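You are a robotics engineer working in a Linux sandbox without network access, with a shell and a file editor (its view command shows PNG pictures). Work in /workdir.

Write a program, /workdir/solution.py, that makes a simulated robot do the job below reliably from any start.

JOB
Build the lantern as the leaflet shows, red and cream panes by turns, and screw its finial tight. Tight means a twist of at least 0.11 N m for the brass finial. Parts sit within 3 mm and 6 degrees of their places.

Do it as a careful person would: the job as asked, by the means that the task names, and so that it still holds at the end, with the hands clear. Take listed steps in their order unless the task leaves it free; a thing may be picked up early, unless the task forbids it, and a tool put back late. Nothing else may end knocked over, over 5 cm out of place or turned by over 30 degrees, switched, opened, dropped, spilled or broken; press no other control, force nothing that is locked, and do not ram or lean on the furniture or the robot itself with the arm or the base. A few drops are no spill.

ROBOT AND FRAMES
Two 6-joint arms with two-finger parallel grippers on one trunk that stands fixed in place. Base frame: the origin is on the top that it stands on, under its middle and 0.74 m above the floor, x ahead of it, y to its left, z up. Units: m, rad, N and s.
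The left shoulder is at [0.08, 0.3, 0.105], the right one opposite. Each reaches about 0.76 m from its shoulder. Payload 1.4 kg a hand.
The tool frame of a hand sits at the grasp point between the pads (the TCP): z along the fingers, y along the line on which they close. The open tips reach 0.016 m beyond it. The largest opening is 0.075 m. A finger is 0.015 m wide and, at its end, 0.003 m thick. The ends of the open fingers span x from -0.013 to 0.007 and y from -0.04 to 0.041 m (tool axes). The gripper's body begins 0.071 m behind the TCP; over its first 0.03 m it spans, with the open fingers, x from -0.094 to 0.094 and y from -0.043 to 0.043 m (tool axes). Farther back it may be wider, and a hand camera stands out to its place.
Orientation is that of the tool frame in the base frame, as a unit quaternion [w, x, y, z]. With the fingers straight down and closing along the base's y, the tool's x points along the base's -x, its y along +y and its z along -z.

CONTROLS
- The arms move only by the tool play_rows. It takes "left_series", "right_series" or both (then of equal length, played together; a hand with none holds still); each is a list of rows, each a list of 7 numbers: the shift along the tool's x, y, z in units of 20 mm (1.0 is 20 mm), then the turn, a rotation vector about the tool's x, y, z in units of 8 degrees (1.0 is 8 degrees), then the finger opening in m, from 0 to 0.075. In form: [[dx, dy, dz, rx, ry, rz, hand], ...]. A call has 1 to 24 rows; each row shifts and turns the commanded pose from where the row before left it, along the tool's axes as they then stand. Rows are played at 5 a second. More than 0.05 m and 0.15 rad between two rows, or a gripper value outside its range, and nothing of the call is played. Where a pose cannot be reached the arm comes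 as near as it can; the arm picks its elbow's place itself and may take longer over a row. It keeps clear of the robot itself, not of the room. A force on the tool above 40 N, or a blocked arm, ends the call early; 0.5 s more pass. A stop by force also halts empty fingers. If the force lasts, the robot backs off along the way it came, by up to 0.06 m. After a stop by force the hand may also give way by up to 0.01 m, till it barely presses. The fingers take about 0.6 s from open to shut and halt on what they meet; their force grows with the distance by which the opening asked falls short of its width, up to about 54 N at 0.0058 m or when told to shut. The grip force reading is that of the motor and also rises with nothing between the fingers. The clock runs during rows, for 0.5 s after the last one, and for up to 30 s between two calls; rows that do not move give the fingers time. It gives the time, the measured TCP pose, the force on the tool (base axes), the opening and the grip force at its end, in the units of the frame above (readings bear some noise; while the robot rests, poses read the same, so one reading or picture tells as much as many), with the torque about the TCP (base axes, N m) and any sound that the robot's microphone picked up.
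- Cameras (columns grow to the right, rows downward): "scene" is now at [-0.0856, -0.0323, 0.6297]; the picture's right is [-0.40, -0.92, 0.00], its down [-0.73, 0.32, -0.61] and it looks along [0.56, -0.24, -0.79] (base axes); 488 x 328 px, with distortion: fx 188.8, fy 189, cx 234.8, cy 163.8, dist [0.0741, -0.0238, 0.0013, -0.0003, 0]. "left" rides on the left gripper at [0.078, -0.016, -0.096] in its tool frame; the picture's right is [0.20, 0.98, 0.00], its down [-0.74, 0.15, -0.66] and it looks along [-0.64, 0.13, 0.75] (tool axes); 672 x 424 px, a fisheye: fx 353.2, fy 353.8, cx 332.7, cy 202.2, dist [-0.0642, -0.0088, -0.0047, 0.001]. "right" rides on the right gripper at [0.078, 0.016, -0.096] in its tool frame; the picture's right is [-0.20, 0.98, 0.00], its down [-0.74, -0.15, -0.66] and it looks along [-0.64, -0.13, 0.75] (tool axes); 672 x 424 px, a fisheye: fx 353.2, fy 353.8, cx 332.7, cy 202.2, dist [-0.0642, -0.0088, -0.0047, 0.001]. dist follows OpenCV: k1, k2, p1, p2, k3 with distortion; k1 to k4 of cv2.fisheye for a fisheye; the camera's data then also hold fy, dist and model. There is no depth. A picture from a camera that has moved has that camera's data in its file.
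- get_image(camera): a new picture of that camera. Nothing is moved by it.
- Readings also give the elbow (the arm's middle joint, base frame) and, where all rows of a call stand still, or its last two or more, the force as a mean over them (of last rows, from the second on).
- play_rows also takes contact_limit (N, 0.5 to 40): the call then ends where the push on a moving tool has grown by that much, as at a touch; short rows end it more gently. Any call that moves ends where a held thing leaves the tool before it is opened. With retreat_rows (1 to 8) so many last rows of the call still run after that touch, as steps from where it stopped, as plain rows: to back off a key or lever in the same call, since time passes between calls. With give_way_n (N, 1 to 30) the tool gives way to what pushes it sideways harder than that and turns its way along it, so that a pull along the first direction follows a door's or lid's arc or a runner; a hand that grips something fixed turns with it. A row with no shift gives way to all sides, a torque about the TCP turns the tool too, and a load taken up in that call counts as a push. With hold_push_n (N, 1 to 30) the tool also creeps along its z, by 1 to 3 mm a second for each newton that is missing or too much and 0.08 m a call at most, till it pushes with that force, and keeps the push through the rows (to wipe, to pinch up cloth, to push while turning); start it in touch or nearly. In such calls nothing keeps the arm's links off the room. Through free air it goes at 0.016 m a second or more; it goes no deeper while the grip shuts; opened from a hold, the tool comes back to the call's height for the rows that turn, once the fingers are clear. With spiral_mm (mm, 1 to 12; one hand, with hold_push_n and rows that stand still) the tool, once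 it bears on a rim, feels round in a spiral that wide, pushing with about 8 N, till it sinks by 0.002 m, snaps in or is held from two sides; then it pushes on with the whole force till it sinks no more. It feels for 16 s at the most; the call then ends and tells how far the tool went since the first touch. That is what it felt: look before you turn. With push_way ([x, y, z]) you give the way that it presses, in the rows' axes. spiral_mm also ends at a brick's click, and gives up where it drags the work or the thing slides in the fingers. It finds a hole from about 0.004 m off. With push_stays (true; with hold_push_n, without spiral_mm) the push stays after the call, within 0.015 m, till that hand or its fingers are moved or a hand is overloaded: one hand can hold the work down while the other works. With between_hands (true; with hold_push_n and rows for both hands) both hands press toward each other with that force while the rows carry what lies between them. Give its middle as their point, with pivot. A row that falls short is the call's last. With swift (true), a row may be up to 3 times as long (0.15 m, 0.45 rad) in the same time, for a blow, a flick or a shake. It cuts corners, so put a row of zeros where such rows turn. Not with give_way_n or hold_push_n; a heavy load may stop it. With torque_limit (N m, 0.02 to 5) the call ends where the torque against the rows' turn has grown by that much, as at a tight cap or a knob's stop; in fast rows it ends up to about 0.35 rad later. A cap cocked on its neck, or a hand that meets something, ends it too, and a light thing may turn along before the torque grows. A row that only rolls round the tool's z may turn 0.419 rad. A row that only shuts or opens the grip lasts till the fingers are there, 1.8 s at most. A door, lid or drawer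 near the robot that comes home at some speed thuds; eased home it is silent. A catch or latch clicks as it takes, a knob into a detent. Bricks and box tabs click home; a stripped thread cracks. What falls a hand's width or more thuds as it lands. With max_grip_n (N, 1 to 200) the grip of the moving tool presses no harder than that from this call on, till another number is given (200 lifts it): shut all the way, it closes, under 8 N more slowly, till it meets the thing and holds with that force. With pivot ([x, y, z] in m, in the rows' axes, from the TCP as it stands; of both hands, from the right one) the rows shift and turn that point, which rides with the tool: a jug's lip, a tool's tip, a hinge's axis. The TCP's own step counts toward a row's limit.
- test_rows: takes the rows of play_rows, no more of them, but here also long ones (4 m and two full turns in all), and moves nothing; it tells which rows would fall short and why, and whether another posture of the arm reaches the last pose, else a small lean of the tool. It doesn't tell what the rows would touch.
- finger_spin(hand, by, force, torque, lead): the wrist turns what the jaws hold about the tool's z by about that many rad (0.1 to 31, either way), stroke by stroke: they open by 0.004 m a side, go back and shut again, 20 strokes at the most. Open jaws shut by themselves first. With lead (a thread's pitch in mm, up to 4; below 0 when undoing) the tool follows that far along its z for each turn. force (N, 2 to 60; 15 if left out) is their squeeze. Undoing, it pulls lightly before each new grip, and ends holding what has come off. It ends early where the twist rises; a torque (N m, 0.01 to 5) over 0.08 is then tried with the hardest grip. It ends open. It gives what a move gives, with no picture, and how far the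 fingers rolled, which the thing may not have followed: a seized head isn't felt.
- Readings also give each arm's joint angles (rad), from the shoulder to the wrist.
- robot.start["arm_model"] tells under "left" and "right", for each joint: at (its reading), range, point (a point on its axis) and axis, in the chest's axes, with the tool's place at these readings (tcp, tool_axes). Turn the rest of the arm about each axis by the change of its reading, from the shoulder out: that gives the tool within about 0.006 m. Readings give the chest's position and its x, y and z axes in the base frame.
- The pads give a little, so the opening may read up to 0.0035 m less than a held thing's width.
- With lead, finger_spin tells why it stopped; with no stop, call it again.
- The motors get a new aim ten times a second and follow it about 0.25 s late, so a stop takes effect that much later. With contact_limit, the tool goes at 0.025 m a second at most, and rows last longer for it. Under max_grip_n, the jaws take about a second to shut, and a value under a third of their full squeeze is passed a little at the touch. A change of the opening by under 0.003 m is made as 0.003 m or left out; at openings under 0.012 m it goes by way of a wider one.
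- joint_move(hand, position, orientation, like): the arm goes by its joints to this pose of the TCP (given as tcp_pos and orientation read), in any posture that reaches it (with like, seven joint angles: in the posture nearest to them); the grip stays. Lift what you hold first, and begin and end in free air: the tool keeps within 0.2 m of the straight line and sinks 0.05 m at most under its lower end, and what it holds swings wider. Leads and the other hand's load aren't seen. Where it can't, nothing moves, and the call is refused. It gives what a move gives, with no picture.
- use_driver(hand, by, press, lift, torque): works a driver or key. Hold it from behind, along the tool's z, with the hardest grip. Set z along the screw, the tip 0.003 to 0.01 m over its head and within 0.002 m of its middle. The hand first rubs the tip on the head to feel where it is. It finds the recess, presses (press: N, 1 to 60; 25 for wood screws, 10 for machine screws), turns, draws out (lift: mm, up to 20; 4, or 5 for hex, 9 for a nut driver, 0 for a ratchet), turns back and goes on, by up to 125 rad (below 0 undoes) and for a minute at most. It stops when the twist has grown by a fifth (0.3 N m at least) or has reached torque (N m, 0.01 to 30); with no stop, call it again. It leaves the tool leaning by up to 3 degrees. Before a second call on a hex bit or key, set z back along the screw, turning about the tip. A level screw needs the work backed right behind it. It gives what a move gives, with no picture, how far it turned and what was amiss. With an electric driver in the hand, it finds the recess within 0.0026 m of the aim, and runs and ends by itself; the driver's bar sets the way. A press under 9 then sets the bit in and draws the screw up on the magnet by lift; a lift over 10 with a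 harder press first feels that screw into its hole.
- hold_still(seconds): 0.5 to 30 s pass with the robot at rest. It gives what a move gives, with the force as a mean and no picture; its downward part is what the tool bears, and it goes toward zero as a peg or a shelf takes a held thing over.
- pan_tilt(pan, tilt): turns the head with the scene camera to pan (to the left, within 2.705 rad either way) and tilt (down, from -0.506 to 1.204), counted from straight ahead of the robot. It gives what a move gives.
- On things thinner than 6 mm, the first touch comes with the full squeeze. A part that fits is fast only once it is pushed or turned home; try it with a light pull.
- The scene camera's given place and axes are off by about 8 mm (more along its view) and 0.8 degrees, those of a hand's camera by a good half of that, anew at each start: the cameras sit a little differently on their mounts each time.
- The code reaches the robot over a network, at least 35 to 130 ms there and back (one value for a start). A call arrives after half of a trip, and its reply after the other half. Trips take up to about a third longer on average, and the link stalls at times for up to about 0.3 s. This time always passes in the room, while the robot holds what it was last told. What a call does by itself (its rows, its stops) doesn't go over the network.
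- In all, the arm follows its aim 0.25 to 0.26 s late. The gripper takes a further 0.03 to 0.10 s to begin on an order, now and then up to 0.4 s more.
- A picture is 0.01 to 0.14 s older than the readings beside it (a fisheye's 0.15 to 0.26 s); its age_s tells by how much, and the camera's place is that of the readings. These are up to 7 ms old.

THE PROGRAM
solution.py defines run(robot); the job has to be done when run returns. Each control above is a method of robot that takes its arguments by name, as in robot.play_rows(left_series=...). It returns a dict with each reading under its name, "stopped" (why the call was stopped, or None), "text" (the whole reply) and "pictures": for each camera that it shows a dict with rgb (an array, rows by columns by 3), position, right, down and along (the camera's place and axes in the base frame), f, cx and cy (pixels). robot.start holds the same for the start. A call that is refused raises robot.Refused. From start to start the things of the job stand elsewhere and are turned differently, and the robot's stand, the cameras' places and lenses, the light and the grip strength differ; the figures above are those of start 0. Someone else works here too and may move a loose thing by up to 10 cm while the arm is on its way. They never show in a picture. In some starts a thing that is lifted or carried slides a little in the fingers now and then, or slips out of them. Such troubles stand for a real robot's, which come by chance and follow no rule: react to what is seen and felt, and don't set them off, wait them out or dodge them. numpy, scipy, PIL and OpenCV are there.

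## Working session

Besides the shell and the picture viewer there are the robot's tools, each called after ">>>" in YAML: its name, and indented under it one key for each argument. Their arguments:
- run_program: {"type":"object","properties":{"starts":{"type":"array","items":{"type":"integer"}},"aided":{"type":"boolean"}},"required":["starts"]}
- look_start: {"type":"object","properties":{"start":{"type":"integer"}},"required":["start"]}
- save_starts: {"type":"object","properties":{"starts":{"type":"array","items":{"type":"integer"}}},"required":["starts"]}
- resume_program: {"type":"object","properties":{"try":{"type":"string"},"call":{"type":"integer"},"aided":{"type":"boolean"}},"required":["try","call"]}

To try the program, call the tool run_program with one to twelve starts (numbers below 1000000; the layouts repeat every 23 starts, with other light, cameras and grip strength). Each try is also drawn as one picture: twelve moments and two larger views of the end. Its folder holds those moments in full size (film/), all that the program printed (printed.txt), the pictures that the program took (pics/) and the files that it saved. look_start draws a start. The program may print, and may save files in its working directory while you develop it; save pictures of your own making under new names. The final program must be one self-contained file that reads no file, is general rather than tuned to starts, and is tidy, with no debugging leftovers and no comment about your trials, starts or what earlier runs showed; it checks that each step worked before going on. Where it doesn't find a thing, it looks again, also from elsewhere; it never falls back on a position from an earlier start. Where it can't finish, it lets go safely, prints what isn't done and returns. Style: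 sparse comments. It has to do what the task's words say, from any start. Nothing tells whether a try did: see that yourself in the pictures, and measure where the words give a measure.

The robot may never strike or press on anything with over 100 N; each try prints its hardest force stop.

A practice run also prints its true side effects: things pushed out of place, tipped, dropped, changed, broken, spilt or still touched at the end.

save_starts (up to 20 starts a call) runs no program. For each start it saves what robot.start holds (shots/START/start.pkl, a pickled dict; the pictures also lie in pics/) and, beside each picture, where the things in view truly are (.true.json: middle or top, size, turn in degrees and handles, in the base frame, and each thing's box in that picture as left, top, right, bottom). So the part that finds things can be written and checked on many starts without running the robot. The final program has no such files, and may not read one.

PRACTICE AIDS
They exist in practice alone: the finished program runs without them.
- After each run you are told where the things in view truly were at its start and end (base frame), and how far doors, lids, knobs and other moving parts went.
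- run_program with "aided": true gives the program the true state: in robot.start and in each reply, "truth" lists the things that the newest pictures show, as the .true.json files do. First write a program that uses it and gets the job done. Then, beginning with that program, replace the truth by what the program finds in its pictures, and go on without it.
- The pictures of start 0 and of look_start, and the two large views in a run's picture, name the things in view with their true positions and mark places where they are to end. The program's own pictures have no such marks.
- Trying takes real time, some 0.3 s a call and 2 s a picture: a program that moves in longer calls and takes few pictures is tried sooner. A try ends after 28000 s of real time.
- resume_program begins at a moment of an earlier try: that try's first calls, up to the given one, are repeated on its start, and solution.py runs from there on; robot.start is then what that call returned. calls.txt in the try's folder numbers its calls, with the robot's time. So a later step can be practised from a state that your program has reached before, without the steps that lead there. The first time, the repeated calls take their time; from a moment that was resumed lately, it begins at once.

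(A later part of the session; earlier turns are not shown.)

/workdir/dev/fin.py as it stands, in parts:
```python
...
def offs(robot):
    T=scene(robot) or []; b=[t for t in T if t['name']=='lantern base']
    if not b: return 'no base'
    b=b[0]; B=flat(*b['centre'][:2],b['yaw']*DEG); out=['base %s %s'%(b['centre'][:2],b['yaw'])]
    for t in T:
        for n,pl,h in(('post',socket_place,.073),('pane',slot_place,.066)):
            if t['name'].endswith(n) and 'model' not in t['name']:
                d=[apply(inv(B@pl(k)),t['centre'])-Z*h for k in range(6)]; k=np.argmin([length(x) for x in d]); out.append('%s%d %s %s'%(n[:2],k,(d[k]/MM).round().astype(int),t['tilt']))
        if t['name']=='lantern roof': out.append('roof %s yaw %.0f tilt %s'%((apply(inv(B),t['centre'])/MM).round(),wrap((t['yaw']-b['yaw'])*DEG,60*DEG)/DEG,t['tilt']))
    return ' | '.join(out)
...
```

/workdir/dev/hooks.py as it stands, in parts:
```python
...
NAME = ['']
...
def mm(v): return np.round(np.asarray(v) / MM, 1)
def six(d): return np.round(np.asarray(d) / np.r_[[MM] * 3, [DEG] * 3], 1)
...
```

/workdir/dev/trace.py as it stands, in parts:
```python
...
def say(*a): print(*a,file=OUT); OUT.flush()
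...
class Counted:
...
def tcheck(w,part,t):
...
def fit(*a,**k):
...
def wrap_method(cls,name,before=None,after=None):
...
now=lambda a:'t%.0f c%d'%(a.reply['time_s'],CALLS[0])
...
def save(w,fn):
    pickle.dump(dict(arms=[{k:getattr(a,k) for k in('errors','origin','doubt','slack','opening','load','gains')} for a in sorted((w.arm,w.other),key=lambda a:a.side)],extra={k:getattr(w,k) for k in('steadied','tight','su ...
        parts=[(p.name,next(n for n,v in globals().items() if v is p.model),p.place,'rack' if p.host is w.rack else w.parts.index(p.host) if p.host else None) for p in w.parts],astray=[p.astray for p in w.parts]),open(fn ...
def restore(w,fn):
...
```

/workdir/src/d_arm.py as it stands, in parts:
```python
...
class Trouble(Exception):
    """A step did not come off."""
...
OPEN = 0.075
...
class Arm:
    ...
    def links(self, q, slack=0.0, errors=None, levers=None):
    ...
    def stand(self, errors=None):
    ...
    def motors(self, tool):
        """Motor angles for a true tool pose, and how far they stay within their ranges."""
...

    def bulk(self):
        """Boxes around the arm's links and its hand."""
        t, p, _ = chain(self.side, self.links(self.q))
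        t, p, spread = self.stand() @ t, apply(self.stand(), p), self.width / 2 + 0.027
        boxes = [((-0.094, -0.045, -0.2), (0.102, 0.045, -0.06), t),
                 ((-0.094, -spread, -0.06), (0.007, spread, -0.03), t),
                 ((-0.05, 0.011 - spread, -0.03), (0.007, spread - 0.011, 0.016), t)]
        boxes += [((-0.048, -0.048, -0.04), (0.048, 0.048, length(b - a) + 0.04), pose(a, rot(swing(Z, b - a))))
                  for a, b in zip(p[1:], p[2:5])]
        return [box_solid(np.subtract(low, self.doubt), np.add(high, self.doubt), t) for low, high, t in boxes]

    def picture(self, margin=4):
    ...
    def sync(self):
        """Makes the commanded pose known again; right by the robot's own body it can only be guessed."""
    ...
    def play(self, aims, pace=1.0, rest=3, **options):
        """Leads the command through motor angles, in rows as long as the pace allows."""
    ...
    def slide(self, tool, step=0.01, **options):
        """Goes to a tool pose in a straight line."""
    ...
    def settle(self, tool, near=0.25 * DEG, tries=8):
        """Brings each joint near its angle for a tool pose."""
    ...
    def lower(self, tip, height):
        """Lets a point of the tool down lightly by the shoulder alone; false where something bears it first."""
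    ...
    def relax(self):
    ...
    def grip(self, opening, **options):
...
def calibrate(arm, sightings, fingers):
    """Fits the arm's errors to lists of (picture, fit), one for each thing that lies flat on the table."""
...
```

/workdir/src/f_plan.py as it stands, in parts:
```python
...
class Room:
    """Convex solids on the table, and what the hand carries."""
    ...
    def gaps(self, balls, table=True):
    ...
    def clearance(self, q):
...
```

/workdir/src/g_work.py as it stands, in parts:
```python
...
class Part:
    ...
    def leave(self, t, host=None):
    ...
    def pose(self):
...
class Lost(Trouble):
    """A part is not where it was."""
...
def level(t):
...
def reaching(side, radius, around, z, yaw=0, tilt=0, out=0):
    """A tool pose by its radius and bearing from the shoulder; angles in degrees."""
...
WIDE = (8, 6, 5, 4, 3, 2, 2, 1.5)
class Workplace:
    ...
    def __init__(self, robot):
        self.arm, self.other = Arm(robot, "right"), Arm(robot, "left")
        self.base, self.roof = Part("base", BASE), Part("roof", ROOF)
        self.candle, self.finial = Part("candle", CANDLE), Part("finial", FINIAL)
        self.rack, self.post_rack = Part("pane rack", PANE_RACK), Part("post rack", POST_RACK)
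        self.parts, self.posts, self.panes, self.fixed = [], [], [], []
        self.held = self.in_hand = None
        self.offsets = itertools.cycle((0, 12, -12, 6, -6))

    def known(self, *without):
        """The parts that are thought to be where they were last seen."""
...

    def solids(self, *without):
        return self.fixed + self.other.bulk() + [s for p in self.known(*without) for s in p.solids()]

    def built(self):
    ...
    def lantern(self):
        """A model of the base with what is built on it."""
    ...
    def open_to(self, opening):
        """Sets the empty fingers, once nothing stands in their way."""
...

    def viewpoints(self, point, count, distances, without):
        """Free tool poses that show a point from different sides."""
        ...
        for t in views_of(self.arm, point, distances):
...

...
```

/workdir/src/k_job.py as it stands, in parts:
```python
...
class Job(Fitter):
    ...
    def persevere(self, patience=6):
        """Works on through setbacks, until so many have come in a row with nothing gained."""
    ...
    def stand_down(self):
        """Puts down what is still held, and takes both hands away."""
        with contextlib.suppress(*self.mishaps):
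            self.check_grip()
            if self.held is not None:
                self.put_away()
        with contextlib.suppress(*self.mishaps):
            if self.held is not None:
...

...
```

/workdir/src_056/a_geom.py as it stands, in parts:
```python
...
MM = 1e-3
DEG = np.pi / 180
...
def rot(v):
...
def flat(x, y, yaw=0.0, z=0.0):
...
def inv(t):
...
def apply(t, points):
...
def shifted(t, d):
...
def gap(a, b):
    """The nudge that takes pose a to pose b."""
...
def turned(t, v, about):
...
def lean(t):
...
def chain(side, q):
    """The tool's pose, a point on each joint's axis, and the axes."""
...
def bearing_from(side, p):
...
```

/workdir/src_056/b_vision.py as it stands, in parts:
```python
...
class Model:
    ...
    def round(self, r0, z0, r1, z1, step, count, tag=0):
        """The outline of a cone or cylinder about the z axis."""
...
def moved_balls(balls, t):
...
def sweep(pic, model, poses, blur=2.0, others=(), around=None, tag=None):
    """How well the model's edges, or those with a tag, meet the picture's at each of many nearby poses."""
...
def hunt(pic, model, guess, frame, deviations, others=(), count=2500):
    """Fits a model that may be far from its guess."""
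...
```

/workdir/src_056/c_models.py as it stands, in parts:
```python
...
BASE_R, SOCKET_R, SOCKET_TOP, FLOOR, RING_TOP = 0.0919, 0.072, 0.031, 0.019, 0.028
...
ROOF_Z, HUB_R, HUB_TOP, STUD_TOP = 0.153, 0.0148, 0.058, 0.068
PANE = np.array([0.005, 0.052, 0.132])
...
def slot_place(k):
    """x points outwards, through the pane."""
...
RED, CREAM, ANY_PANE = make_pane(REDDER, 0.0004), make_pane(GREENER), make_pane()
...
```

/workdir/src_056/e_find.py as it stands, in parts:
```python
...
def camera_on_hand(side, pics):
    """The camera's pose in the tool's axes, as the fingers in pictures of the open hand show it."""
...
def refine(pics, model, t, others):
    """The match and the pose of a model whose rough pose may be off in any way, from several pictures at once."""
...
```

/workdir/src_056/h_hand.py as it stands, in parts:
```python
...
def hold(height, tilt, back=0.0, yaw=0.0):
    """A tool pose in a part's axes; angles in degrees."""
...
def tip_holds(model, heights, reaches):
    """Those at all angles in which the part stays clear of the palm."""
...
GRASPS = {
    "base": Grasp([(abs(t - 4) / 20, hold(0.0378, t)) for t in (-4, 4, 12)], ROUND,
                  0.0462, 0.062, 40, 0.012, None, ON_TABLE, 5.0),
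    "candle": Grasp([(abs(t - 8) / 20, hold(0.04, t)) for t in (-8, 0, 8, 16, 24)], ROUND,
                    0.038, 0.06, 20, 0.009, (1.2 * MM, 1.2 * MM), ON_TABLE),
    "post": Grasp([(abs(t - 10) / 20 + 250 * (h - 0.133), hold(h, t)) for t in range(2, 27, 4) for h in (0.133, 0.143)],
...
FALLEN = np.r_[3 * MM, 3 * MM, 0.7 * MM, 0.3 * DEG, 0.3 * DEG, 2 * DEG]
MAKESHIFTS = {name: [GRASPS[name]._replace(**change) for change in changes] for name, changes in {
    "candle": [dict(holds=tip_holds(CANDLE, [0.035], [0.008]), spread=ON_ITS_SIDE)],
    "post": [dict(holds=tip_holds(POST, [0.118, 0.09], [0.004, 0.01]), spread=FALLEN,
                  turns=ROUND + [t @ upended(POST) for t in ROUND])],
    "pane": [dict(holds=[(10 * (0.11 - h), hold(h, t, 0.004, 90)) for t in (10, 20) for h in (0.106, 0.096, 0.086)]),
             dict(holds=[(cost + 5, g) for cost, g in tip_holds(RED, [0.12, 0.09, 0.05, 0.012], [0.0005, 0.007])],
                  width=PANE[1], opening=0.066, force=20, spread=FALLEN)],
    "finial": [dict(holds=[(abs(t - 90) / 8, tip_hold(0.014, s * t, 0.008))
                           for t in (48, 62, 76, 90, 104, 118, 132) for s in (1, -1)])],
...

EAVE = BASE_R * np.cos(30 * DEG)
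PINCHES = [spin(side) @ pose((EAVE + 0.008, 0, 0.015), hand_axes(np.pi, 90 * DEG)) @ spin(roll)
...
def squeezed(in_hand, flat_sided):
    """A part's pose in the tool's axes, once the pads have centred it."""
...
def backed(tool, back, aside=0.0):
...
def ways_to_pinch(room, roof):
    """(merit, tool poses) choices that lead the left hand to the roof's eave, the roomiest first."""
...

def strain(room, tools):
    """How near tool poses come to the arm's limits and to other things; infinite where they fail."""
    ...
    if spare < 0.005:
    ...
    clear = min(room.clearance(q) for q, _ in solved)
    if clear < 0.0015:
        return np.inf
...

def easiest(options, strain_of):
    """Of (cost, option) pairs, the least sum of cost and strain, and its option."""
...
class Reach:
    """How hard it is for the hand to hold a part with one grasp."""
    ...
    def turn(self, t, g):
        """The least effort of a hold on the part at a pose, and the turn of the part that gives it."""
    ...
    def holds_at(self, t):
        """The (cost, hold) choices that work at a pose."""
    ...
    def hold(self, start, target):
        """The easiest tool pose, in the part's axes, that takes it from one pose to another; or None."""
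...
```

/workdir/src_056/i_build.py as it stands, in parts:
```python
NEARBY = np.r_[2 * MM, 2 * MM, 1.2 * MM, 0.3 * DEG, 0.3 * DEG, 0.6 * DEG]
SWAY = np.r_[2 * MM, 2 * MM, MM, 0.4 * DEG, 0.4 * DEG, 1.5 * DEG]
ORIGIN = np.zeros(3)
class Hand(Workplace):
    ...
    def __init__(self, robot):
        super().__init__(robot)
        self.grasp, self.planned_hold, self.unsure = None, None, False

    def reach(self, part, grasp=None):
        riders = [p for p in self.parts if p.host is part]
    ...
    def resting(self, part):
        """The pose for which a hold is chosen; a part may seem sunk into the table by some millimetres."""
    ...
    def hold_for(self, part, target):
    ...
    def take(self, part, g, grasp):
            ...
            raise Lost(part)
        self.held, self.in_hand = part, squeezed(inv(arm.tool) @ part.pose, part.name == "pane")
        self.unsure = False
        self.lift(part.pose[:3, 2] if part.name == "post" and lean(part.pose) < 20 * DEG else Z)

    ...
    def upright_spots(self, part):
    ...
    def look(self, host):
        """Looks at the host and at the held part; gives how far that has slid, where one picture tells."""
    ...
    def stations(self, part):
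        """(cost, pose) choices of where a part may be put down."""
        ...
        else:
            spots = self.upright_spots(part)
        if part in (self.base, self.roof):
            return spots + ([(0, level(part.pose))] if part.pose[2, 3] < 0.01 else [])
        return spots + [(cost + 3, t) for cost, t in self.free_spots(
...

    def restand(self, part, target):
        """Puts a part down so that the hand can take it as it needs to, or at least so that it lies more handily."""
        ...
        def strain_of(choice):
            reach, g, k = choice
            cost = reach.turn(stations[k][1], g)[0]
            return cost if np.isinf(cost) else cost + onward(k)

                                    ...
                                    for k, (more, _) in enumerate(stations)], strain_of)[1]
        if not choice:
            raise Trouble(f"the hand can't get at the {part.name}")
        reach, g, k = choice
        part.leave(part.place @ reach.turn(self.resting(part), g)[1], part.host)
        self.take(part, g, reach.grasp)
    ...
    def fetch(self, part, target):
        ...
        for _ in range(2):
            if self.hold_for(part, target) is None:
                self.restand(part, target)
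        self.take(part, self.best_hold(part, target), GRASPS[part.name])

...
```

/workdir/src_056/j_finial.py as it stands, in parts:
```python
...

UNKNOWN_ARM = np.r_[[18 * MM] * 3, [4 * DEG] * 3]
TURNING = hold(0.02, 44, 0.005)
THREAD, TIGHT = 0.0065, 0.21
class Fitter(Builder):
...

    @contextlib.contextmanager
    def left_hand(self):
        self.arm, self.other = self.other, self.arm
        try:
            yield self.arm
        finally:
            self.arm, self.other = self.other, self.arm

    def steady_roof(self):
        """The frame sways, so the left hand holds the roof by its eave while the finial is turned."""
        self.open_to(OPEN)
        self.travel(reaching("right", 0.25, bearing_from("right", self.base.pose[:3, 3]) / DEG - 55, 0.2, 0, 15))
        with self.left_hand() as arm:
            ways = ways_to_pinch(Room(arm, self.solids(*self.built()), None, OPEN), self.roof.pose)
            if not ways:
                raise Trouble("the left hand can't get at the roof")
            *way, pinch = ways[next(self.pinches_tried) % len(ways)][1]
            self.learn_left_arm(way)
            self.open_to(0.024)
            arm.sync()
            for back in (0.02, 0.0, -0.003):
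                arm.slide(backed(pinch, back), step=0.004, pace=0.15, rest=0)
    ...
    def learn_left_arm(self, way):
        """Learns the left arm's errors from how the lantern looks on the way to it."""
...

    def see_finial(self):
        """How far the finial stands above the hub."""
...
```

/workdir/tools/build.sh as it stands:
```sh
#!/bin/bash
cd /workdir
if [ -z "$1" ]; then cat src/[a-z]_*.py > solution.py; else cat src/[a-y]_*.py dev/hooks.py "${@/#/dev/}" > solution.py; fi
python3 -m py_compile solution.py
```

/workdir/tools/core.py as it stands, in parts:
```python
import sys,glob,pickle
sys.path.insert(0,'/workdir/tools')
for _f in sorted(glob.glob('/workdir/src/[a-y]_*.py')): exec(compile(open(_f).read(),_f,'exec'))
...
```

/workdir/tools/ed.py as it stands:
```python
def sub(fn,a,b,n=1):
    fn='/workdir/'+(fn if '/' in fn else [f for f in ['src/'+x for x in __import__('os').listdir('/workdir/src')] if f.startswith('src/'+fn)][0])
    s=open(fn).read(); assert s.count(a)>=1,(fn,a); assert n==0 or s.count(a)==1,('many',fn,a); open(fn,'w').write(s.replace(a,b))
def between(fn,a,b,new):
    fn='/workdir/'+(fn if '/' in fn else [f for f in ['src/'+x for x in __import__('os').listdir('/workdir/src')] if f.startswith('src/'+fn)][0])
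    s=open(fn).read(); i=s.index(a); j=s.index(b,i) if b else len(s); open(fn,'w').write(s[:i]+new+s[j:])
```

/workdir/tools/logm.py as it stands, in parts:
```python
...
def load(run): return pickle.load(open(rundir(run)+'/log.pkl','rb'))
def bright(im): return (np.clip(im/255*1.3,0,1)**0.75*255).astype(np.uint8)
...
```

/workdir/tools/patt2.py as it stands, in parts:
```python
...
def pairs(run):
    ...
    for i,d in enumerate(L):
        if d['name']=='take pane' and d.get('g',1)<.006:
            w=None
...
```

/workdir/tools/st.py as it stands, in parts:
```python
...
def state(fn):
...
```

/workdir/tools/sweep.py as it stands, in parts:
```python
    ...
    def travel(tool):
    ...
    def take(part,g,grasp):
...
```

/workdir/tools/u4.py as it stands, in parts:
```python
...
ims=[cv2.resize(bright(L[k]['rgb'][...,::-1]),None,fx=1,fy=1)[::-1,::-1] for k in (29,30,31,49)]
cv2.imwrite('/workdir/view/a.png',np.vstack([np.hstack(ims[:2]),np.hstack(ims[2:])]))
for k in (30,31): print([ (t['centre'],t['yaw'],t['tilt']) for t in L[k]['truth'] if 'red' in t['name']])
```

```bash
cd /workdir; rm -rf src_058; cp -r src src_058; sed -n 1,30p src/a_geom.py; sed -n 30,89p src/a_geom.py | grep -A3 "^def " | grep -v "^--" | head -70; grep -n "def hunt" -A22 src/*.py; grep -n "^SLID\|^ON_TABLE\|^ON_ITS\|^FINGER\|^PANE\b\|^PANE \|^ROOF_Z\|HUB_TOP =" -A1 src/*.py; grep -n "steadied" src/*.py dev/trace.py tools/sweep.py | cut -c1-170
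```

```text
"""Builds the table lantern: candle, six posts, red panes, cream panes, roof, finial.

The right hand does the work. Every part is placed by fitting a model of it to
pictures, since the arm's own readings are off by several millimetres and degrees.
"""
import collections
import contextlib
import copy
import functools
import itertools

import cv2
import numpy as np
from scipy.ndimage import gaussian_filter, map_coordinates
from scipy.optimize import least_squares
from scipy.spatial.transform import Rotation

MM = 1e-3
DEG = np.pi / 180
X, Y, Z = np.eye(3)


# ---------------------------------------------------------------- rigid motions

def unit(v):
    v = np.asarray(v, float)
    return v / (np.linalg.norm(v, axis=-1, keepdims=True) + 1e-15)


def length(v):
def length(v):
    return float(np.linalg.norm(v))


def skew(v):
    return np.array([[0, -v[2], v[1]], [v[2], 0, -v[0]], [-v[1], v[0], 0.0]])


def rot(v):
    return cv2.Rodrigues(np.array(v, float))[0]


def rotvec(r):
    return Rotation.from_matrix(r[:3, :3]).as_rotvec()


def pose(p=(0, 0, 0), r=None):
    t = np.eye(4)
    t[:3, 3] = p
    if r is not None:
def flat(x, y, yaw=0.0, z=0.0):
    return pose((x, y, z), rot(Z * yaw))


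def inv(t):
    return pose(-t[:3, :3].T @ t[:3, 3], t[:3, :3].T)


def apply(t, points):
    return np.asarray(points) @ t[:3, :3].T + t[:3, 3]


def shifted(t, d):
    return pose(d) @ t


def nudged(t, d):
    """The pose shifted by d[:3] and turned by d[3:], in its own axes."""
    return t @ pose(d[:3], rot(d[3:]))

def gap(a, b):
    """The nudge that takes pose a to pose b."""
    d = inv(a) @ b
    return np.r_[d[:3, 3], rotvec(d)]
def turned(t, v, about):
    return pose(about) @ pose(r=rot(v)) @ pose(-np.asarray(about)) @ t


def swing(a, b):
    """The smallest turn that takes direction a to direction b."""
    axis = np.cross(a, b)
    return unit(axis) * np.arctan2(length(axis), np.dot(a, b))
src/b_vision.py:376:def hunt(pic, model, guess, frame, deviations, others=(), count=2500):
src/b_vision.py-377-    """Fits a model that may be far from its guess."""
src/b_vision.py-378-    poses = narrow_down(lambda poses, blur, best: sweep(pic, model, poses, blur, others, best),
src/b_vision.py-379-                        guess, frame, deviations, count)
src/b_vision.py-380-    root = spread_at(frame, deviations, poses[0])
src/b_vision.py-381-    fits = [fit(pic, model, t, root @ root.T / 9, (6, 5, 4, 3, 2, 2, 1.5), others) for t in poses[:30:10]]
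src/b_vision.py-382-    return max(fits, key=lambda f: f.match)
src/c_models.py:8:ROOF_Z, HUB_R, HUB_TOP, STUD_TOP = 0.153, 0.0148, 0.058, 0.068
src/c_models.py:9:PANE = np.array([0.005, 0.052, 0.132])
src/c_models.py-10-
--
src/c_models.py:57:FINGER = np.array([[0.016, -0.005, 0.0027], [0.007, -0.0115, 0.0047], [-0.0105, -0.028, 0.008],
src/c_models.py-58-                   [-0.023, -0.040, 0.013], [-0.036, -0.062, 0.019], [-0.056, -0.094, 0.027],
--
src/c_models.py:60:FINGER_BACK = 0.007
src/c_models.py-61-
--
src/e_find.py:139:ON_TABLE = np.r_[8 * MM, 8 * MM, 2 * MM, 0.5 * DEG, 0.5 * DEG, 5 * DEG]
src/e_find.py:140:ON_ITS_SIDE = np.r_[2 * MM, 8 * MM, 8 * MM, 12 * DEG, 1.5 * DEG, 1 * DEG]
src/e_find.py:141:SLID = np.r_[4 * MM, 0.2 * MM, 5 * MM, 0.1 * DEG, 6 * DEG, 0.1 * DEG]
src/e_find.py-142-
src/j_finial.py:13:        self.steadied = self.tight = False
src/j_finial.py:44:                self.steadied = 0.002 < arm.grip(0, max_grip_n=50, rest=6) < 0.008
src/j_finial.py:45:                if self.steadied:
src/j_finial.py:67:            if self.steadied:
src/j_finial.py:71:                self.steadied = False
src/j_finial.py:127:        if not self.steadied:
src/k_job.py:17:        if not self.steadied:
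dev/trace.py:72:    pickle.dump(dict(arms=[{k:getattr(a,k) for k in('errors','origin','doubt','slack','opening','load','gains')} for a in sorted((w.arm,w.other),key=lambd
tools/sweep.py:74:        w.steadied=True
```

```bash
cd /workdir; cat > /tmp/e2.py <<'E'
import sys; sys.path.insert(0,'/workdir/tools')
from ed import *
sub('d_','''    def bulk(self):
        """Boxes around the arm's links and its hand."""
        t, p, _ = chain(self.side, self.links(self.q))
        t, p, spread = self.stand() @ t, apply(self.stand(), p), self.width / 2 + 0.027
''','''    def bulk(self, q, width):
        """Boxes around the arm's links and its hand."""
        t, p, _ = chain(self.side, self.links(q))
        t, p, spread = self.stand() @ t, apply(self.stand(), p), width / 2 + 0.027
''')
sub('g_','''        self.held = self.in_hand = None
''','''        self.held = self.in_hand = self.left_holds = None
''')
sub('g_','''    def solids(self, *without):
        return self.fixed + self.other.bulk() + [s for p in self.known(*without) for s in p.solids()]
''','''    def things(self, *without):
        return self.fixed + [s for p in self.known(*without) for s in p.solids()]

    def solids(self, *without):
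        return self.things(*without) + self.other.bulk(self.other.q, self.other.width)
''')
sub('g_','''    def viewpoints(self,''','''    @contextlib.contextmanager
    def left_hand(self):
        """Lets the hands change roles for a while."""
        self.arm, self.other, held, self.held = self.other, self.arm, self.held, None
        try:
            yield self.arm
        finally:
            self.arm, self.other, self.held = self.other, self.arm, held

    def withdraw_left(self):
        with self.left_hand() as arm:
            if self.left_holds is not None:
                arm.relax()
                arm.grip(0.009, rest=6)
                arm.grip(0.022, rest=2)
                self.left_holds = None
            if arm.tool[2, 2] > -0.8:
                arm.slide(backed(arm.tool, 0.05), step=0.005, pace=0.2, rest=0)
                self.travel(reaching("left", 0.24, 10, 0.225, 0, 19))

    def viewpoints(self,''')
between('h_','''    "pane": [dict(holds=[(10 *''','''    "finial": [dict(holds=[(abs(t - 90)''','''    "pane": [dict(holds=[(10 * (0.11 - h) + t / 30, hold(h, t, 0.004, 90))
                         for t in (10, 20, 45, 60) for h in (0.106, 0.096, 0.086)])],
''')
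sub('h_','''EAVE = BASE_R''','''# A pane that lies flat is taken by its edges, and the left hand then takes it over from the side.
EDGEWISE = GRASPS["pane"]._replace(holds=tip_holds(RED, [0.12, 0.09, 0.012], [0.0005, 0.007]),
                                   width=PANE[1], opening=0.066, force=20, spread=FALLEN)
SIDE_HOLDS = [hold(height, side * tilt, side * 0.008, yaw) for height in (0.025, 0.068)
              for tilt in (75, 90, 105) for side in (1, -1) for yaw in (90, -90)]
SIDE_OPENING = 0.046

EAVE = BASE_R''')
open('/workdir/src/h_hand.py','a').write('''

def meeting(right, left, things, edge_hold, holds, rng):
    """Where a pane can pass to the left hand and back to one of holds: its pose and the left hand's, or None."""
    def way_in(tool):
        return [tool, backed(tool, 0.035), backed(tool, 0.07)]

    def regrip(reach, t):
        return easiest(holds, lambda g: reach.turn(t, g)[0])[0]

    def crowding(option):
        t, tool = option
        giver = right.bulk(right.motors(t @ edge_hold)[0], EDGEWISE.width)
        if min(Room(left, giver, None, SIDE_OPENING).clearance(left.motors(s)[0]) for s in way_in(tool)) < 0.012:
            return np.inf
        return regrip(Reach(right, things + left.bulk(left.motors(tool)[0], 0.02), GRASPS["pane"]), t)

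    rights, lefts = Room(right, things, None, EDGEWISE.opening), Room(left, things, None, SIDE_OPENING)
    usual, options = Reach(right, things, GRASPS["pane"]), []
    for *place, roll in rng.uniform((0.12, -0.2, 0, 0.04, -0.45), (0.36, 0.1, 2 * np.pi, 0.15, 0.45), (2500, 5)):
        t = flat(*place) @ pose(r=rot(X * roll))
        cost = strain(rights, way_in(t @ edge_hold)[:2], 0.012) + 10 * t[2, 3]
        if cost < np.inf and rights.gaps(moved_balls(RED.balls, t)).min() > 0.03 and regrip(usual, t) < np.inf:
            options += [(cost + strain(lefts, way_in(t @ g), 0.015), (t, t @ g))
                        for g in SIDE_HOLDS if (t @ g)[2, 2] > -0.7]
    return easiest(options, crowding)[1]
''')
sub('h_','''def strain(room, tools):''','''def strain(room, tools, least=0.0015):''')
sub('h_','''    if clear < 0.0015:''','''    if clear < least:''')
sub('i_','''SWAY = np.r_''','''UNKNOWN_ARM = np.r_[[18 * MM] * 3, [4 * DEG] * 3]
SWAY = np.r_''')
sub('i_','''        self.grasp, self.planned_hold, self.unsure = None, None, False
''','''        self.grasp, self.planned_hold, self.unsure = None, None, False
        self.hand_overs = itertools.count()
''')
sub('i_','''        self.held, self.in_hand = part, squeezed(inv(arm.tool) @ part.pose, part.name == "pane")
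        self.unsure = False
''','''        self.unsure = self.left_holds is part
        if self.unsure:
            self.withdraw_left()
        self.held, self.in_hand = part, squeezed(inv(arm.tool) @ part.pose, part.name == "pane")
''')
sub('i_','''        else:
            spots = self.upright_spots(part)
''','''        else:
            spots = [] if self.held is part and self.grasp is EDGEWISE else self.upright_spots(part)
''')
sub('i_','''        if not choice:
            raise Trouble(f"the hand can't get at the {part.name}")
        reach, g, k = choice
''','''        if not choice and part.name == "pane" and self.left_holds is None:
            return self.hand_over(part, holds)
        if not choice:
            raise Trouble(f"the hand can't get at the {part.name}")
        reach, g, k = choice
''')
sub('i_','''    def restand(self, part, target):''','''    def learn_left_arm(self, roof, choice):
        """Learns the left arm's errors from how the lantern looks on a way to its eave; gives the pinch at its end."""
        self.open_to(OPEN)
        self.travel(reaching("right", 0.25, bearing_from("right", self.base.pose[:3, 3]) / DEG - 55, 0.2, 0, 15))
        with self.left_hand() as arm:
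            ways = ways_to_pinch(Room(arm, self.solids(*self.built()), None, OPEN), roof)
            if not ways:
                raise Trouble("the left hand can't get at the lantern")
            *way, pinch = ways[choice % len(ways)][1]
            arm.grip(OPEN)
            pics, seen = [arm.picture(18)], []
            for tool in way:
                self.travel(tool)
                pic = arm.picture(10)
                f = hunt(pic, self.lantern(), self.base.pose, pic.pose, UNKNOWN_ARM / (3 if seen else 1))
                if f.seen < 120 or f.match < 0.36:
                    raise Lost(self.base)
                pics, seen = pics + [pic], seen + [(pic, f)]
                place, = calibrate(arm, [seen], camera_on_hand("left", pics))
                arm.origin = level(self.base.pose) @ inv(place) @ arm.origin
        return pinch

    def hand_over(self, pane, holds):
        """Takes a flat pane by its edges and gives it to the left hand, so that it can be taken by its faces."""
        reach, count = self.reach(pane, EDGEWISE), next(self.hand_overs)
        picks = sorted(reach.holds_at(self.resting(pane)), key=lambda p: p[0])[:8]
        if picks:
            self.learn_left_arm(shifted(self.base.pose, Z * ROOF_Z), count)
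            self.withdraw_left()
        for _, g in picks:
            plan = meeting(self.arm, self.other, self.things(pane), g, holds, np.random.default_rng(count))
            if plan is not None:
                pane.leave(pane.place @ reach.turn(self.resting(pane), g)[1], pane.host)
                self.take(pane, g, EDGEWISE)
                return self.pass_to_left(*plan)
        raise Trouble("the hand can't get at the pane")

    def pass_to_left(self, t, tool):
        pane, right = self.held, self.arm
        self.travel(t @ inv(self.in_hand))
        self.look(None)
        right.sync()
        right.settle(t @ inv(self.in_hand), 0.6 * DEG)
        pane.leave(right.tool @ self.in_hand)
        with self.left_hand() as left:
            self.open_to(SIDE_OPENING)
            self.travel(backed(tool, 0.07))
            left.sync()
            left.slide(tool, step=0.004, pace=0.2, rest=0)
            left.settle(tool, 0.6 * DEG)
            if not 0.002 < left.grip(0, max_grip_n=40, rest=6) < 0.008:
                left.grip(SIDE_OPENING)
                raise Trouble("the left hand gets no hold of the pane")
        self.left_holds, self.held, right.load = pane, None, 0.0
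        right.grip(EDGEWISE.opening)
        pics = [right.picture()]
        right.slide(backed(right.tool, 0.035), step=0.004, pace=0.2)
        match, t = refine(pics + [right.picture()], pane.model, pane.pose, self.solids(pane))
        if match < 0.4:
            raise Lost(pane)
        pane.leave(t)

    def restand(self, part, target):''')
between('j_','UNKNOWN_ARM','TURNING','')
between('j_','''        self.steadied = self.tight = False''','''    def see_finial''','''        self.tight, self.pinches_tried = False, itertools.count()

    def steady_roof(self):
        """The frame sways, so the left hand holds the roof by its eave while the finial is turned."""
        pinch = self.learn_left_arm(self.roof.pose, next(self.pinches_tried))
        with self.left_hand() as arm:
            self.open_to(0.024)
            arm.sync()
            for back in (0.02, 0.0, -0.003):
                arm.slide(backed(pinch, back), step=0.004, pace=0.15, rest=0)
                arm.settle(backed(pinch, back))
                arm.play([], rest=2)
                f = fit(arm.picture(), self.lantern(), self.base.pose, NEARBY, WIDE)
                arm.origin = self.base.pose @ inv(f.pose) @ arm.origin
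                if back > 0:
                    continue
                if 0.002 < arm.grip(0, max_grip_n=50, rest=6) < 0.008:
                    self.left_holds = self.roof
                    return
                arm.grip(0.024)
        raise Trouble("the left hand gets no hold of the roof")

''')
sub('j_','''        if not self.steadied:''','''        if self.left_holds is None:''')
sub('k_','''        if not self.steadied:''','''        if self.left_holds is None:''')
sub('k_','''        with contextlib.suppress(*self.mishaps):
            self.withdraw_left()
''','''        with contextlib.suppress(*self.mishaps):
            if self.left_holds in self.panes:
                self.other.lower(ORIGIN, 0.03)
            self.withdraw_left()
''')
sub('dev/trace.py',"for k in('steadied','tight',","for k in('tight',")
sub('tools/sweep.py',"w.steadied=True","w.left_holds=w.roof")
E
python3 /tmp/e2.py; sed -n 72,73p dev/trace.py | cut -c240-800; cat > tools/u8.py <<'E'
from sweep import *
fn=sys.argv[1]; w=state(fn); w.other.doubt=0; w.arm.q=w.arm.motors(reaching('right',.25,10,.205,0,15))[0]
p=[p for p in w.panes if p.host is None][0]
holds=w.reach(p).holds_at(w.base.pose@slot_place(0)); print(len(holds))
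for i,(c,g) in enumerate(EDGEWISE.holds):
    if i%2!=int(sys.argv[2]) or i%6>1: continue
    t0=time.time(); m=meeting(w.arm,w.other,w.things(p),g,holds,np.random.default_rng(0))
    tilt=np.degrees(np.arctan2(g[0,2],-g[2,2]))
    if m is None: print(i,'h %.3f tilt %.0f'%(g[2,3],tilt),None,'%.0fs'%(time.time()-t0),flush=True); continue
    t,tool=m; s=inv(t)@tool
    print(i,'h %.3f tilt %.0f'%(g[2,3],tilt),t[:3,3].round(3),'lean %.0f'%(lean(t)/DEG),'left h %.3f'%s[2,3],'R',(w.arm.motors(t@g)[0]/DEG).round(),'L',(w.other.motors(tool)[0]/DEG).round(),'%.0fs'%(time.time()-t0),flush=True)
E
cd tools; export OMP_NUM_THREADS=1 OPENBLAS_NUM_THREADS=1; F=/workdir/runs/058_start48/state_c496.pkl; (timeout 280 python3 u8.py $F 0 > /tmp/a.txt 2>&1 & timeout 280 python3 u8.py $F 1 > /tmp/b.txt 2>&1; wait); cat /tmp/a.txt /tmp/b.txt
```

```text
')},grasp=next(((n,k) for n in GRASPS for k,g in enumerate([GRASPS[n]]+MAKESHIFTS.get(n,[])) if g is w.grasp),None),zz={},racks=(w.rack.place,w.post_rack.place),errors=w.arm.errors,slack=w.arm.slack,opening=w.arm.opening,fixed=w.fixed,off=OFF[0],held=w.parts.index(w.held) if w.held else None,in_hand=w.in_hand,

13
0 h 0.120 tilt -116 None 1s
6 h 0.120 tilt -35 [ 0.317 -0.016  0.108] lean 17 left h 0.025 R [ 68.  -6. 103.  65. 125. -99.] L [ 28.  13. 116.  30.  33. 114.] 3s
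12 h 0.120 tilt 64 [ 0.334 -0.013  0.11 ] lean 25 left h 0.025 R [ 65. -14. 114.  46. 153.  76.] L [ 28.  18. 103.  46.  41. 107.] 6s
18 h 0.120 tilt -103 None 1s
24 h 0.120 tilt -20 [0.236 0.098 0.148] lean 23 left h 0.025 R [  76.    3.   81.   73.  108. -101.] L [ 11. -22. 145.  37.  24. 111.] 3s
30 h 0.120 tilt 76 [ 0.334 -0.013  0.11 ] lean 25 left h 0.025 R [ 69. -11. 118.  38. 167.  76.] L [ 28.  18. 103.  46.  41. 107.] 6s
36 h 0.090 tilt -103 None 1s
42 h 0.090 tilt -20 [ 0.317 -0.016  0.108] lean 17 left h 0.025 R [  61.   -4.  101.   65.  108. -105.] L [ 28.  13. 116.  30.  33. 114.] 4s
48 h 0.090 tilt 76 [ 0.334 -0.013  0.11 ] lean 25 left h 0.025 R [ 70.  -7. 120.  36. 168.  80.] L [ 28.  18. 103.  46.  41. 107.] 5s
54 h 0.090 tilt -103 None 1s
60 h 0.090 tilt -20 [ 0.129 -0.022  0.129] lean 20 left h 0.025 R [ 59. -28. 115.  72.  78. 104.] L [ 47.   6. 126.  43.  19.  95.] 4s
66 h 0.090 tilt 76 [ 0.334 -0.013  0.11 ] lean 25 left h 0.025 R [ 69.  -8. 121.  32. 167.  77.] L [ 28.  18. 103.  46.  41. 107.] 6s
72 h 0.012 tilt -116 None 1s
78 h 0.012 tilt 76 None 4s
84 h 0.012 tilt -116 None 1s
90 h 0.012 tilt 76 None 4s
13
1 h 0.120 tilt -103 None 1s
7 h 0.120 tilt -20 [ 0.149 -0.046  0.049] lean 21 left h 0.068 R [ 52. -38. 132.  64.  78. 104.] L [ 50.  23. 114.  48.  20.  84.] 2s
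13 h 0.120 tilt 76 [ 0.334 -0.013  0.11 ] lean 25 left h 0.025 R [ 70. -11. 117.  42. 167.  80.] L [ 28.  18. 103.  46.  41. 107.] 5s
19 h 0.120 tilt -90 None 1s
25 h 0.120 tilt 20 [ 0.207 -0.064  0.05 ] lean 22 left h 0.068 R [ 59. -31. 122.  65.  78. -76.] L [ 45.  28. 106.  47.  21.  89.] 5s
31 h 0.120 tilt 90 [0.332 0.093 0.123] lean 25 left h 0.025 R [ 73.   2. 124. -31. 167.  27.] L [ 11.   0. 121.  47.  40. 106.] 5s
37 h 0.090 tilt -90 None 1s
43 h 0.090 tilt 20 [ 0.159 -0.081  0.105] lean 23 left h 0.025 R [ 55. -37. 120.  70.  95.  56.] L [ 67. -11. 153. -43.  69.  -3.] 7s
49 h 0.090 tilt 90 [0.332 0.093 0.123] lean 25 left h 0.025 R [ 75.   7. 125. -37. 169.  27.] L [ 11.   0. 121.  47.  40. 106.] 4s
55 h 0.090 tilt -90 None 1s
61 h 0.090 tilt 20 [ 0.159 -0.081  0.105] lean 23 left h 0.025 R [ 52. -36. 120.  69.  94.  54.] L [ 67. -11. 153. -43.  69.  -3.] 7s
67 h 0.090 tilt 90 [0.332 0.093 0.123] lean 25 left h 0.025 R [ 74.   7. 125. -37. 168.  27.] L [ 11.   0. 121.  47.  40. 106.] 4s
73 h 0.012 tilt -103 None 1s
79 h 0.012 tilt 90 None 2s
85 h 0.012 tilt -103 None 1s
91 h 0.012 tilt 90 None 2s
```

```bash
cd /workdir; cat > /tmp/e3.py <<'E'
import sys; sys.path.insert(0,'/workdir/tools')
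from ed import *
between('h_','''# A pane that lies flat is taken''','''SIDE_HOLDS''','''# A flat pane can only be taken by its edges, and topples if it is stood up so; the left hand takes it over instead.
EDGEWISE = MAKESHIFTS["pane"][1]
HANDING = EDGEWISE._replace(holds=[(cost, g) for cost, g in EDGEWISE.holds
                                   if g[2, 3] > 0.08 and -40 * DEG < np.arctan2(g[0, 2], -g[2, 2]) < 95 * DEG])
''')
sub('h_','''                         for t in (10, 20, 45, 60) for h in (0.106, 0.096, 0.086)])],
''','''                         for t in (10, 20, 45, 60) for h in (0.106, 0.096, 0.086)]),
             dict(holds=[(cost + 5, g) for cost, g in tip_holds(RED, [0.12, 0.09, 0.05, 0.012], [0.0005, 0.007])],
                  width=PANE[1], opening=0.066, force=20, spread=FALLEN)],
''')
sub('h_','''rng.uniform((0.12, -0.2, 0, 0.04, -0.45), (0.36, 0.1, 2 * np.pi, 0.15, 0.45), (2500, 5))''','''rng.uniform((0.12, -0.15, 0, 0.04, -0.5), (0.36, 0.12, 2 * np.pi, 0.15, 0.5), (6000, 5))''')
sub('i_','''        if not choice and part.name == "pane" and self.left_holds is None:
            return self.hand_over(part, holds)
''','')
between('i_','''    def hand_over(self''','''    def pass_to_left''','''    def hand_over(self, pane, target):
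        """Takes a pane by its edges and gives it to the left hand, to take it again by its faces; false if it can't."""
        reach, holds = self.reach(pane, HANDING), self.reach(pane).holds_at(target)
        picks = sorted(reach.holds_at(self.resting(pane)), key=lambda p: p[0])
        if not picks or self.left_holds is not None:
            return False
        count = next(self.hand_overs)
        self.learn_left_arm(shifted(self.base.pose, Z * ROOF_Z), count)
        self.withdraw_left()
        for _, g in picks[:6]:
            plan = meeting(self.arm, self.other, self.things(pane), g, holds, np.random.default_rng(count))
            if plan is not None:
                pane.leave(pane.place @ reach.turn(self.resting(pane), g)[1], pane.host)
                self.take(pane, g, EDGEWISE)
                self.pass_to_left(*plan)
                return True
        return False

''')
sub('i_','''            cost = reach.turn(stations[k][1], g)[0]
            return cost if''','''            topples = reach.grasp is EDGEWISE and lean(stations[k][1]) < 1
            cost = np.inf if topples else reach.turn(stations[k][1], g)[0]
            return cost if''')
sub('i_','''            if self.hold_for(part, target) is None:
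                self.restand(part, target)
''','''            if self.hold_for(part, target) is None and not (part in self.panes and self.hand_over(part, target)):
                self.restand(part, target)
''')
E
python3 /tmp/e3.py; cat >> dev/trace.py <<'E'
wrap_method(Hand,'learn_left_arm',lambda w,*a:(NAME.__setitem__(0,'left'),say(' LEARN',now(w.arm))),lambda w,b,r,*a:say('  learnt',r if isinstance(r,Exception) else '',(w.other.errors[:6]/DEG).round(1),six(gap(np.eye(4),w.other.origin)),now(w.other)))
def _pass(w,t,tool): NAME[0]='pass'; say(' PASS',mm(t[:3,3]),'lean %.0f'%(lean(t)/DEG),'R',(w.arm.motors(t@inv(w.in_hand))[0]/DEG).round(),'L',(w.other.motors(tool)[0]/DEG).round(),now(w.arm)); return w.held
wrap_method(Hand,'pass_to_left',_pass,lambda w,b,r,t,tool:say('  passed',r or '',six(gap(t,b.pose)),tcheck(w,b,b.pose),'left',w.other.width,six(gap(tool,w.other.tool)),now(w.arm)))
E
cat > dev/p24.py <<'E'
def probe(robot):
    robot=Counted(robot); w=Job(robot); restore(w,'/workdir/runs/057_start48/state_c369.pkl')
    L=pickle.load(open('/workdir/runs/057_start48/log.pkl','rb')); w.arm.gains=[d for d in L if 'gains' in d][-1]['gains']; del L
    class Enough(BaseException): pass
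    _i=w.install
    def install(part,seat):
        _i(part,seat); raise Enough()
    w.install=install; w.rise=w.regain
    w.next_of=lambda parts,seat:w.held or next(p for p in parts if p.host is None)
    _f=w.fill; w.fill=lambda parts,seats:_f(parts,seats)
    try: w.persevere(3)
    except Enough: pass
    except Exception as e:
        print('ERROR',NAME[0],repr(e)); say(traceback.format_exc()); w.arm.picture()
    say(offs(robot)); print(now(w.arm))
E
tools/build.sh trace.py fin.py p24.py
```

```text
(no output)
```

>>> resume_program:
  try: "057_start48"
  call: 368
  aided: true

```text
start 48: the program ran to its end; ended at 873 s after 157 calls; force stops 0; side effects: none; picture: runs/059_start48/film.png
truly, at the start (base frame, m): lantern base middle [0.409, -0.203, 0.016], turned 83.0 degrees; electric candle middle [0.261, -0.203, 0.033], turned -155.0 degrees; lantern post middle [0.207, 0.069, 0.075], turned -90.0 degrees; red silk pane middle [0.227, -0.382, 0.069], turned -90.0 degrees; lantern post middle [0.207, 0.023, 0.075], turned -90.0 degrees; cream silk pane middle [0.362, -0.382, 0.069], turned -90.0 degrees; lantern post middle [0.207, -0.023, 0.075], turned -90.0 degrees; red silk pane middle [0.272, -0.382, 0.069], turned -90.0 degrees; lantern post middle [0.253, 0.069, 0.075], turned -90.0 degrees; cream silk pane middle [0.407, -0.382, 0.069], turned -90.0 degrees; lantern post middle [0.253, 0.023, 0.075], turned -90.0 degrees; red silk pane middle [0.317, -0.382, 0.069], turned -90.0 degrees; lantern post middle [0.253, -0.023, 0.075], turned -90.0 degrees; cream silk pane middle [0.452, -0.382, 0.069], turned -90.0 degrees; lantern roof middle [0.399, 0.027, 0.034], turned -99.0 degrees; model leg middle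 [0.367, 0.348, 0.033], turned -90.0 degrees
truly, at the end (base frame, m): lantern base middle [0.292, -0.2, 0.016], turned 85.0 degrees; electric candle middle [0.292, -0.2, 0.051], turned -176.0 degrees; lantern post middle [0.233, -0.159, 0.092], turned -140.0 degrees; red silk pane middle [0.23, -0.195, 0.084], turned -95.0 degrees; lantern post middle [0.299, -0.129, 0.092], turned -110.0 degrees; cream silk pane middle [0.362, -0.382, 0.069], turned -90.0 degrees; lantern post middle [0.357, -0.17, 0.092], turned -125.0 degrees; red silk pane middle [0.272, -0.382, 0.069], turned -90.0 degrees; lantern post middle [0.227, -0.231, 0.092], turned -125.0 degrees; cream silk pane middle [0.407, -0.382, 0.069], turned -90.0 degrees; lantern post middle [0.285, -0.272, 0.092], turned -140.0 degrees; red silk pane middle [0.317, -0.382, 0.069], turned -90.0 degrees; lantern post middle [0.351, -0.242, 0.092], turned -140.0 degrees; cream silk pane middle [0.452, -0.382, 0.069], turned -90.0 degrees; lantern roof middle [0.399, 0.027, 0.034], turned -99.0 degrees; brass finial middle [0.412, -0.493, 0.012], turned -87.0 degrees
t873 c525
```

```bash
cd /workdir; cut -c1-230 runs/059_start48/trace.txt; cd tools; cat > u9.py <<'E'
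from st import *
L=pickle.load(open(f'/workdir/runs/{sys.argv[1]}/log.pkl','rb')); ks=[int(k) for k in sys.argv[2:]] or [k for k,d in enumerate(L) if d['name'] in('left','pass') or d['name']=='take pane'][-12:]
ims=[]
for k in ks:
    im=np.ascontiguousarray(cv2.resize(bright(L[k]['rgb'][...,::-1]),(470,297))[::-1,::-1]); cv2.putText(im,'%d %s %s'%(k,L[k]['cam'],L[k]['name']),(3,14),0,.5,(0,255,255),1); ims.append(im)
while len(ims)%3: ims.append(ims[0]*0)
cv2.imwrite('/workdir/view/a.png',np.vstack([np.hstack(ims[i:i+3]) for i in range(0,len(ims),3)]))
E
python3 u9.py 059_start48
```

```text
* regain t548 c369
  locate base  [-0.9 -2.2 -0.2 -0.2  0.1 -0.2] None true-est [-14.7  -8.4   0.1] tilt 0/0.4
  locate roof  [ 0.6 -0.3 -0.1  0.   0.1 -0.1] None true-est [ -9.9 -10.   -0.7] tilt 0/0.3
  locate finial  [ 0.7  0.2  0.4 -0.  -0.1 -0. ] None no truth
  scour pane 0 12
   refine 13 [ 154.  -452.1    3.9] -> [ 153.8 -451.8    4.5] lean 90.0 0.89
   refine 13 [ 154.  -452.     2.5] -> [ 153.8 -451.8    4.4] lean 90.1 0.88
   refine 13 [ 157.  -431.     2.5] -> [ 153.2 -451.5    4.5] lean 90.1 0.89
   refine 13 [ 151.  -440.    17.5] -> [ 153.8 -451.8    4.6] lean 90.0 0.90
   refine 13 [ 148.  -461.    17.5] -> [ 153.7 -451.1    2.9] lean 90.4 0.91
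   refine 13 [ 144.2 -447.1   54. ] -> [ 153.7 -451.1    3. ] lean 90.3 0.89
   refine 13 [ 159.3 -439.    57.5] -> [ 153.7 -450.9    3. ] lean 89.6 0.87
   refine 17 [ 153.7 -451.1    2.9] -> [ 154.9 -452.8    4.5] lean 89.5 0.77
  locate pane  [ -0.3  -0.8   0.6   1.2  -0.3 179.8] None true-est [-17.9  -4.2  -1.5] tilt 90/89.5
 LEARN t640 c406
  learnt  [0.  0.2 0.5 0.6 0.7 0.6] [15.5  9.6  0.   0.   0.   0.2] t662 c417
TAKE pane [ 165.7 -387.7] tilt 64 h 0.120 w 52 lean 90 t647 c419
  see 21 [-1.5 -0.3 -2.1  0.  -0.1 -0.1] 0.65/66 true-est [-18.   -6.3  -3.1] tilt 90/89.4
  see 22 [-0.5  0.2 -0.1 -0.  -0.  -0. ] 0.76/62 true-est [-18.2  -6.4  -3.6] tilt 90/89.3
  held 23 slid 1.4 [ 1.   0.8 -0.9 -0.1 -0.2  0.1] 0.59/59 used true-est [-18.1  -7.   -4.7] tilt 91/89.8
  taken  0.0519 16.4
 PASS [350.   43.5 103.2] lean 28 R [ 61. -10. 117.  23. 142.  60.] L [ 23.   8. 114.  40.  44. 111.] t706 c435
  held 24 slid 0.2 [ 0. -0.  0.  0.  0.  0.] 0.63/59 kept true-est [ -7.9 -12.5  -0.2] tilt 27/27.6
   refine 2 [346.8  15.6 160.7] -> [348.   16.4 162. ] lean 28.4 0.59
  passed  [ 0.9  4.1 -1.3  0.7  0.4 -0.3] true-est [-10.  -11.4  -0. ] tilt 28/28.4 left 0.0044 [ 3.5 -3.6 -3.3  0.8  0.6  0.7] t766 c450
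TAKE pane [351.4  47.6] tilt 15 h 0.114 w 5 lean 28 t766 c450
  see 27 [ 0.3 -0.2  0.3  0.1  0.   1.6] 0.67/66 true-est [-10.2 -11.   -0.2] tilt 28/28.4
  see 28 [ 0.8 -0.1 -0.3 -0.  -0.   0. ] 0.63/89 true-est [-11.1 -11.    0. ] tilt 28/28.4
  taken  0.0042 55.2
 PUT t795 c466
! square t795 c466
  lower [107.9  50.2 113.4] -> [110.2  49.7  97.2] False F 2.8 t814 c482
   foot 29 0.8
   foot 30 -0.2
  squared  [-1.1  0.  -0.4  0.  -0.3 -0. ] t832 c493
  lantern 31 [-1.7  0.7 -0.4 -0.1  0.1  0. ] 0.70/637 true-est [-12.9  -8.4   0.5]
   foot 31 -0.2
  lantern 32 [ 0.7  1.   0.4  0.1 -0.3  0.2] 0.73/538 true-est [-13.   -9.6   0.1]
  lower [-1.1 -0.8 16.7] -> [0.  0.5 7.9] True F -1.0 t855 c515
  lower [ 0.1  0.7 -0.2] -> [-0.1  1.   0.3] False F 4.1 t859 c518
  lantern 33 [-0.7 -0.2  0.  -0.2  0.1 -0.1] 0.73/541 true-est [-12.5  -9.1   0.1]
  DONE  true-est [-12.3  -8.8   0.1] tilt 0/0.2
base [0.292, -0.2] 85.0 | po1 [0 0 0] 0 | pa1 [0 0 0] 0 | po0 [-1 -1  0] 0 | pa3 [132 -13 -15] 0 | po5 [0 0 0] 0 | pa2 [ 98  88 -15] 0 | po2 [0 1 0] 0 | pa3 [151  27 -15] 0 | po3 [ 0 -1  0] 0 | pa3 [113 -54 -15] 0 | po4 [ 0 -1  0]
```

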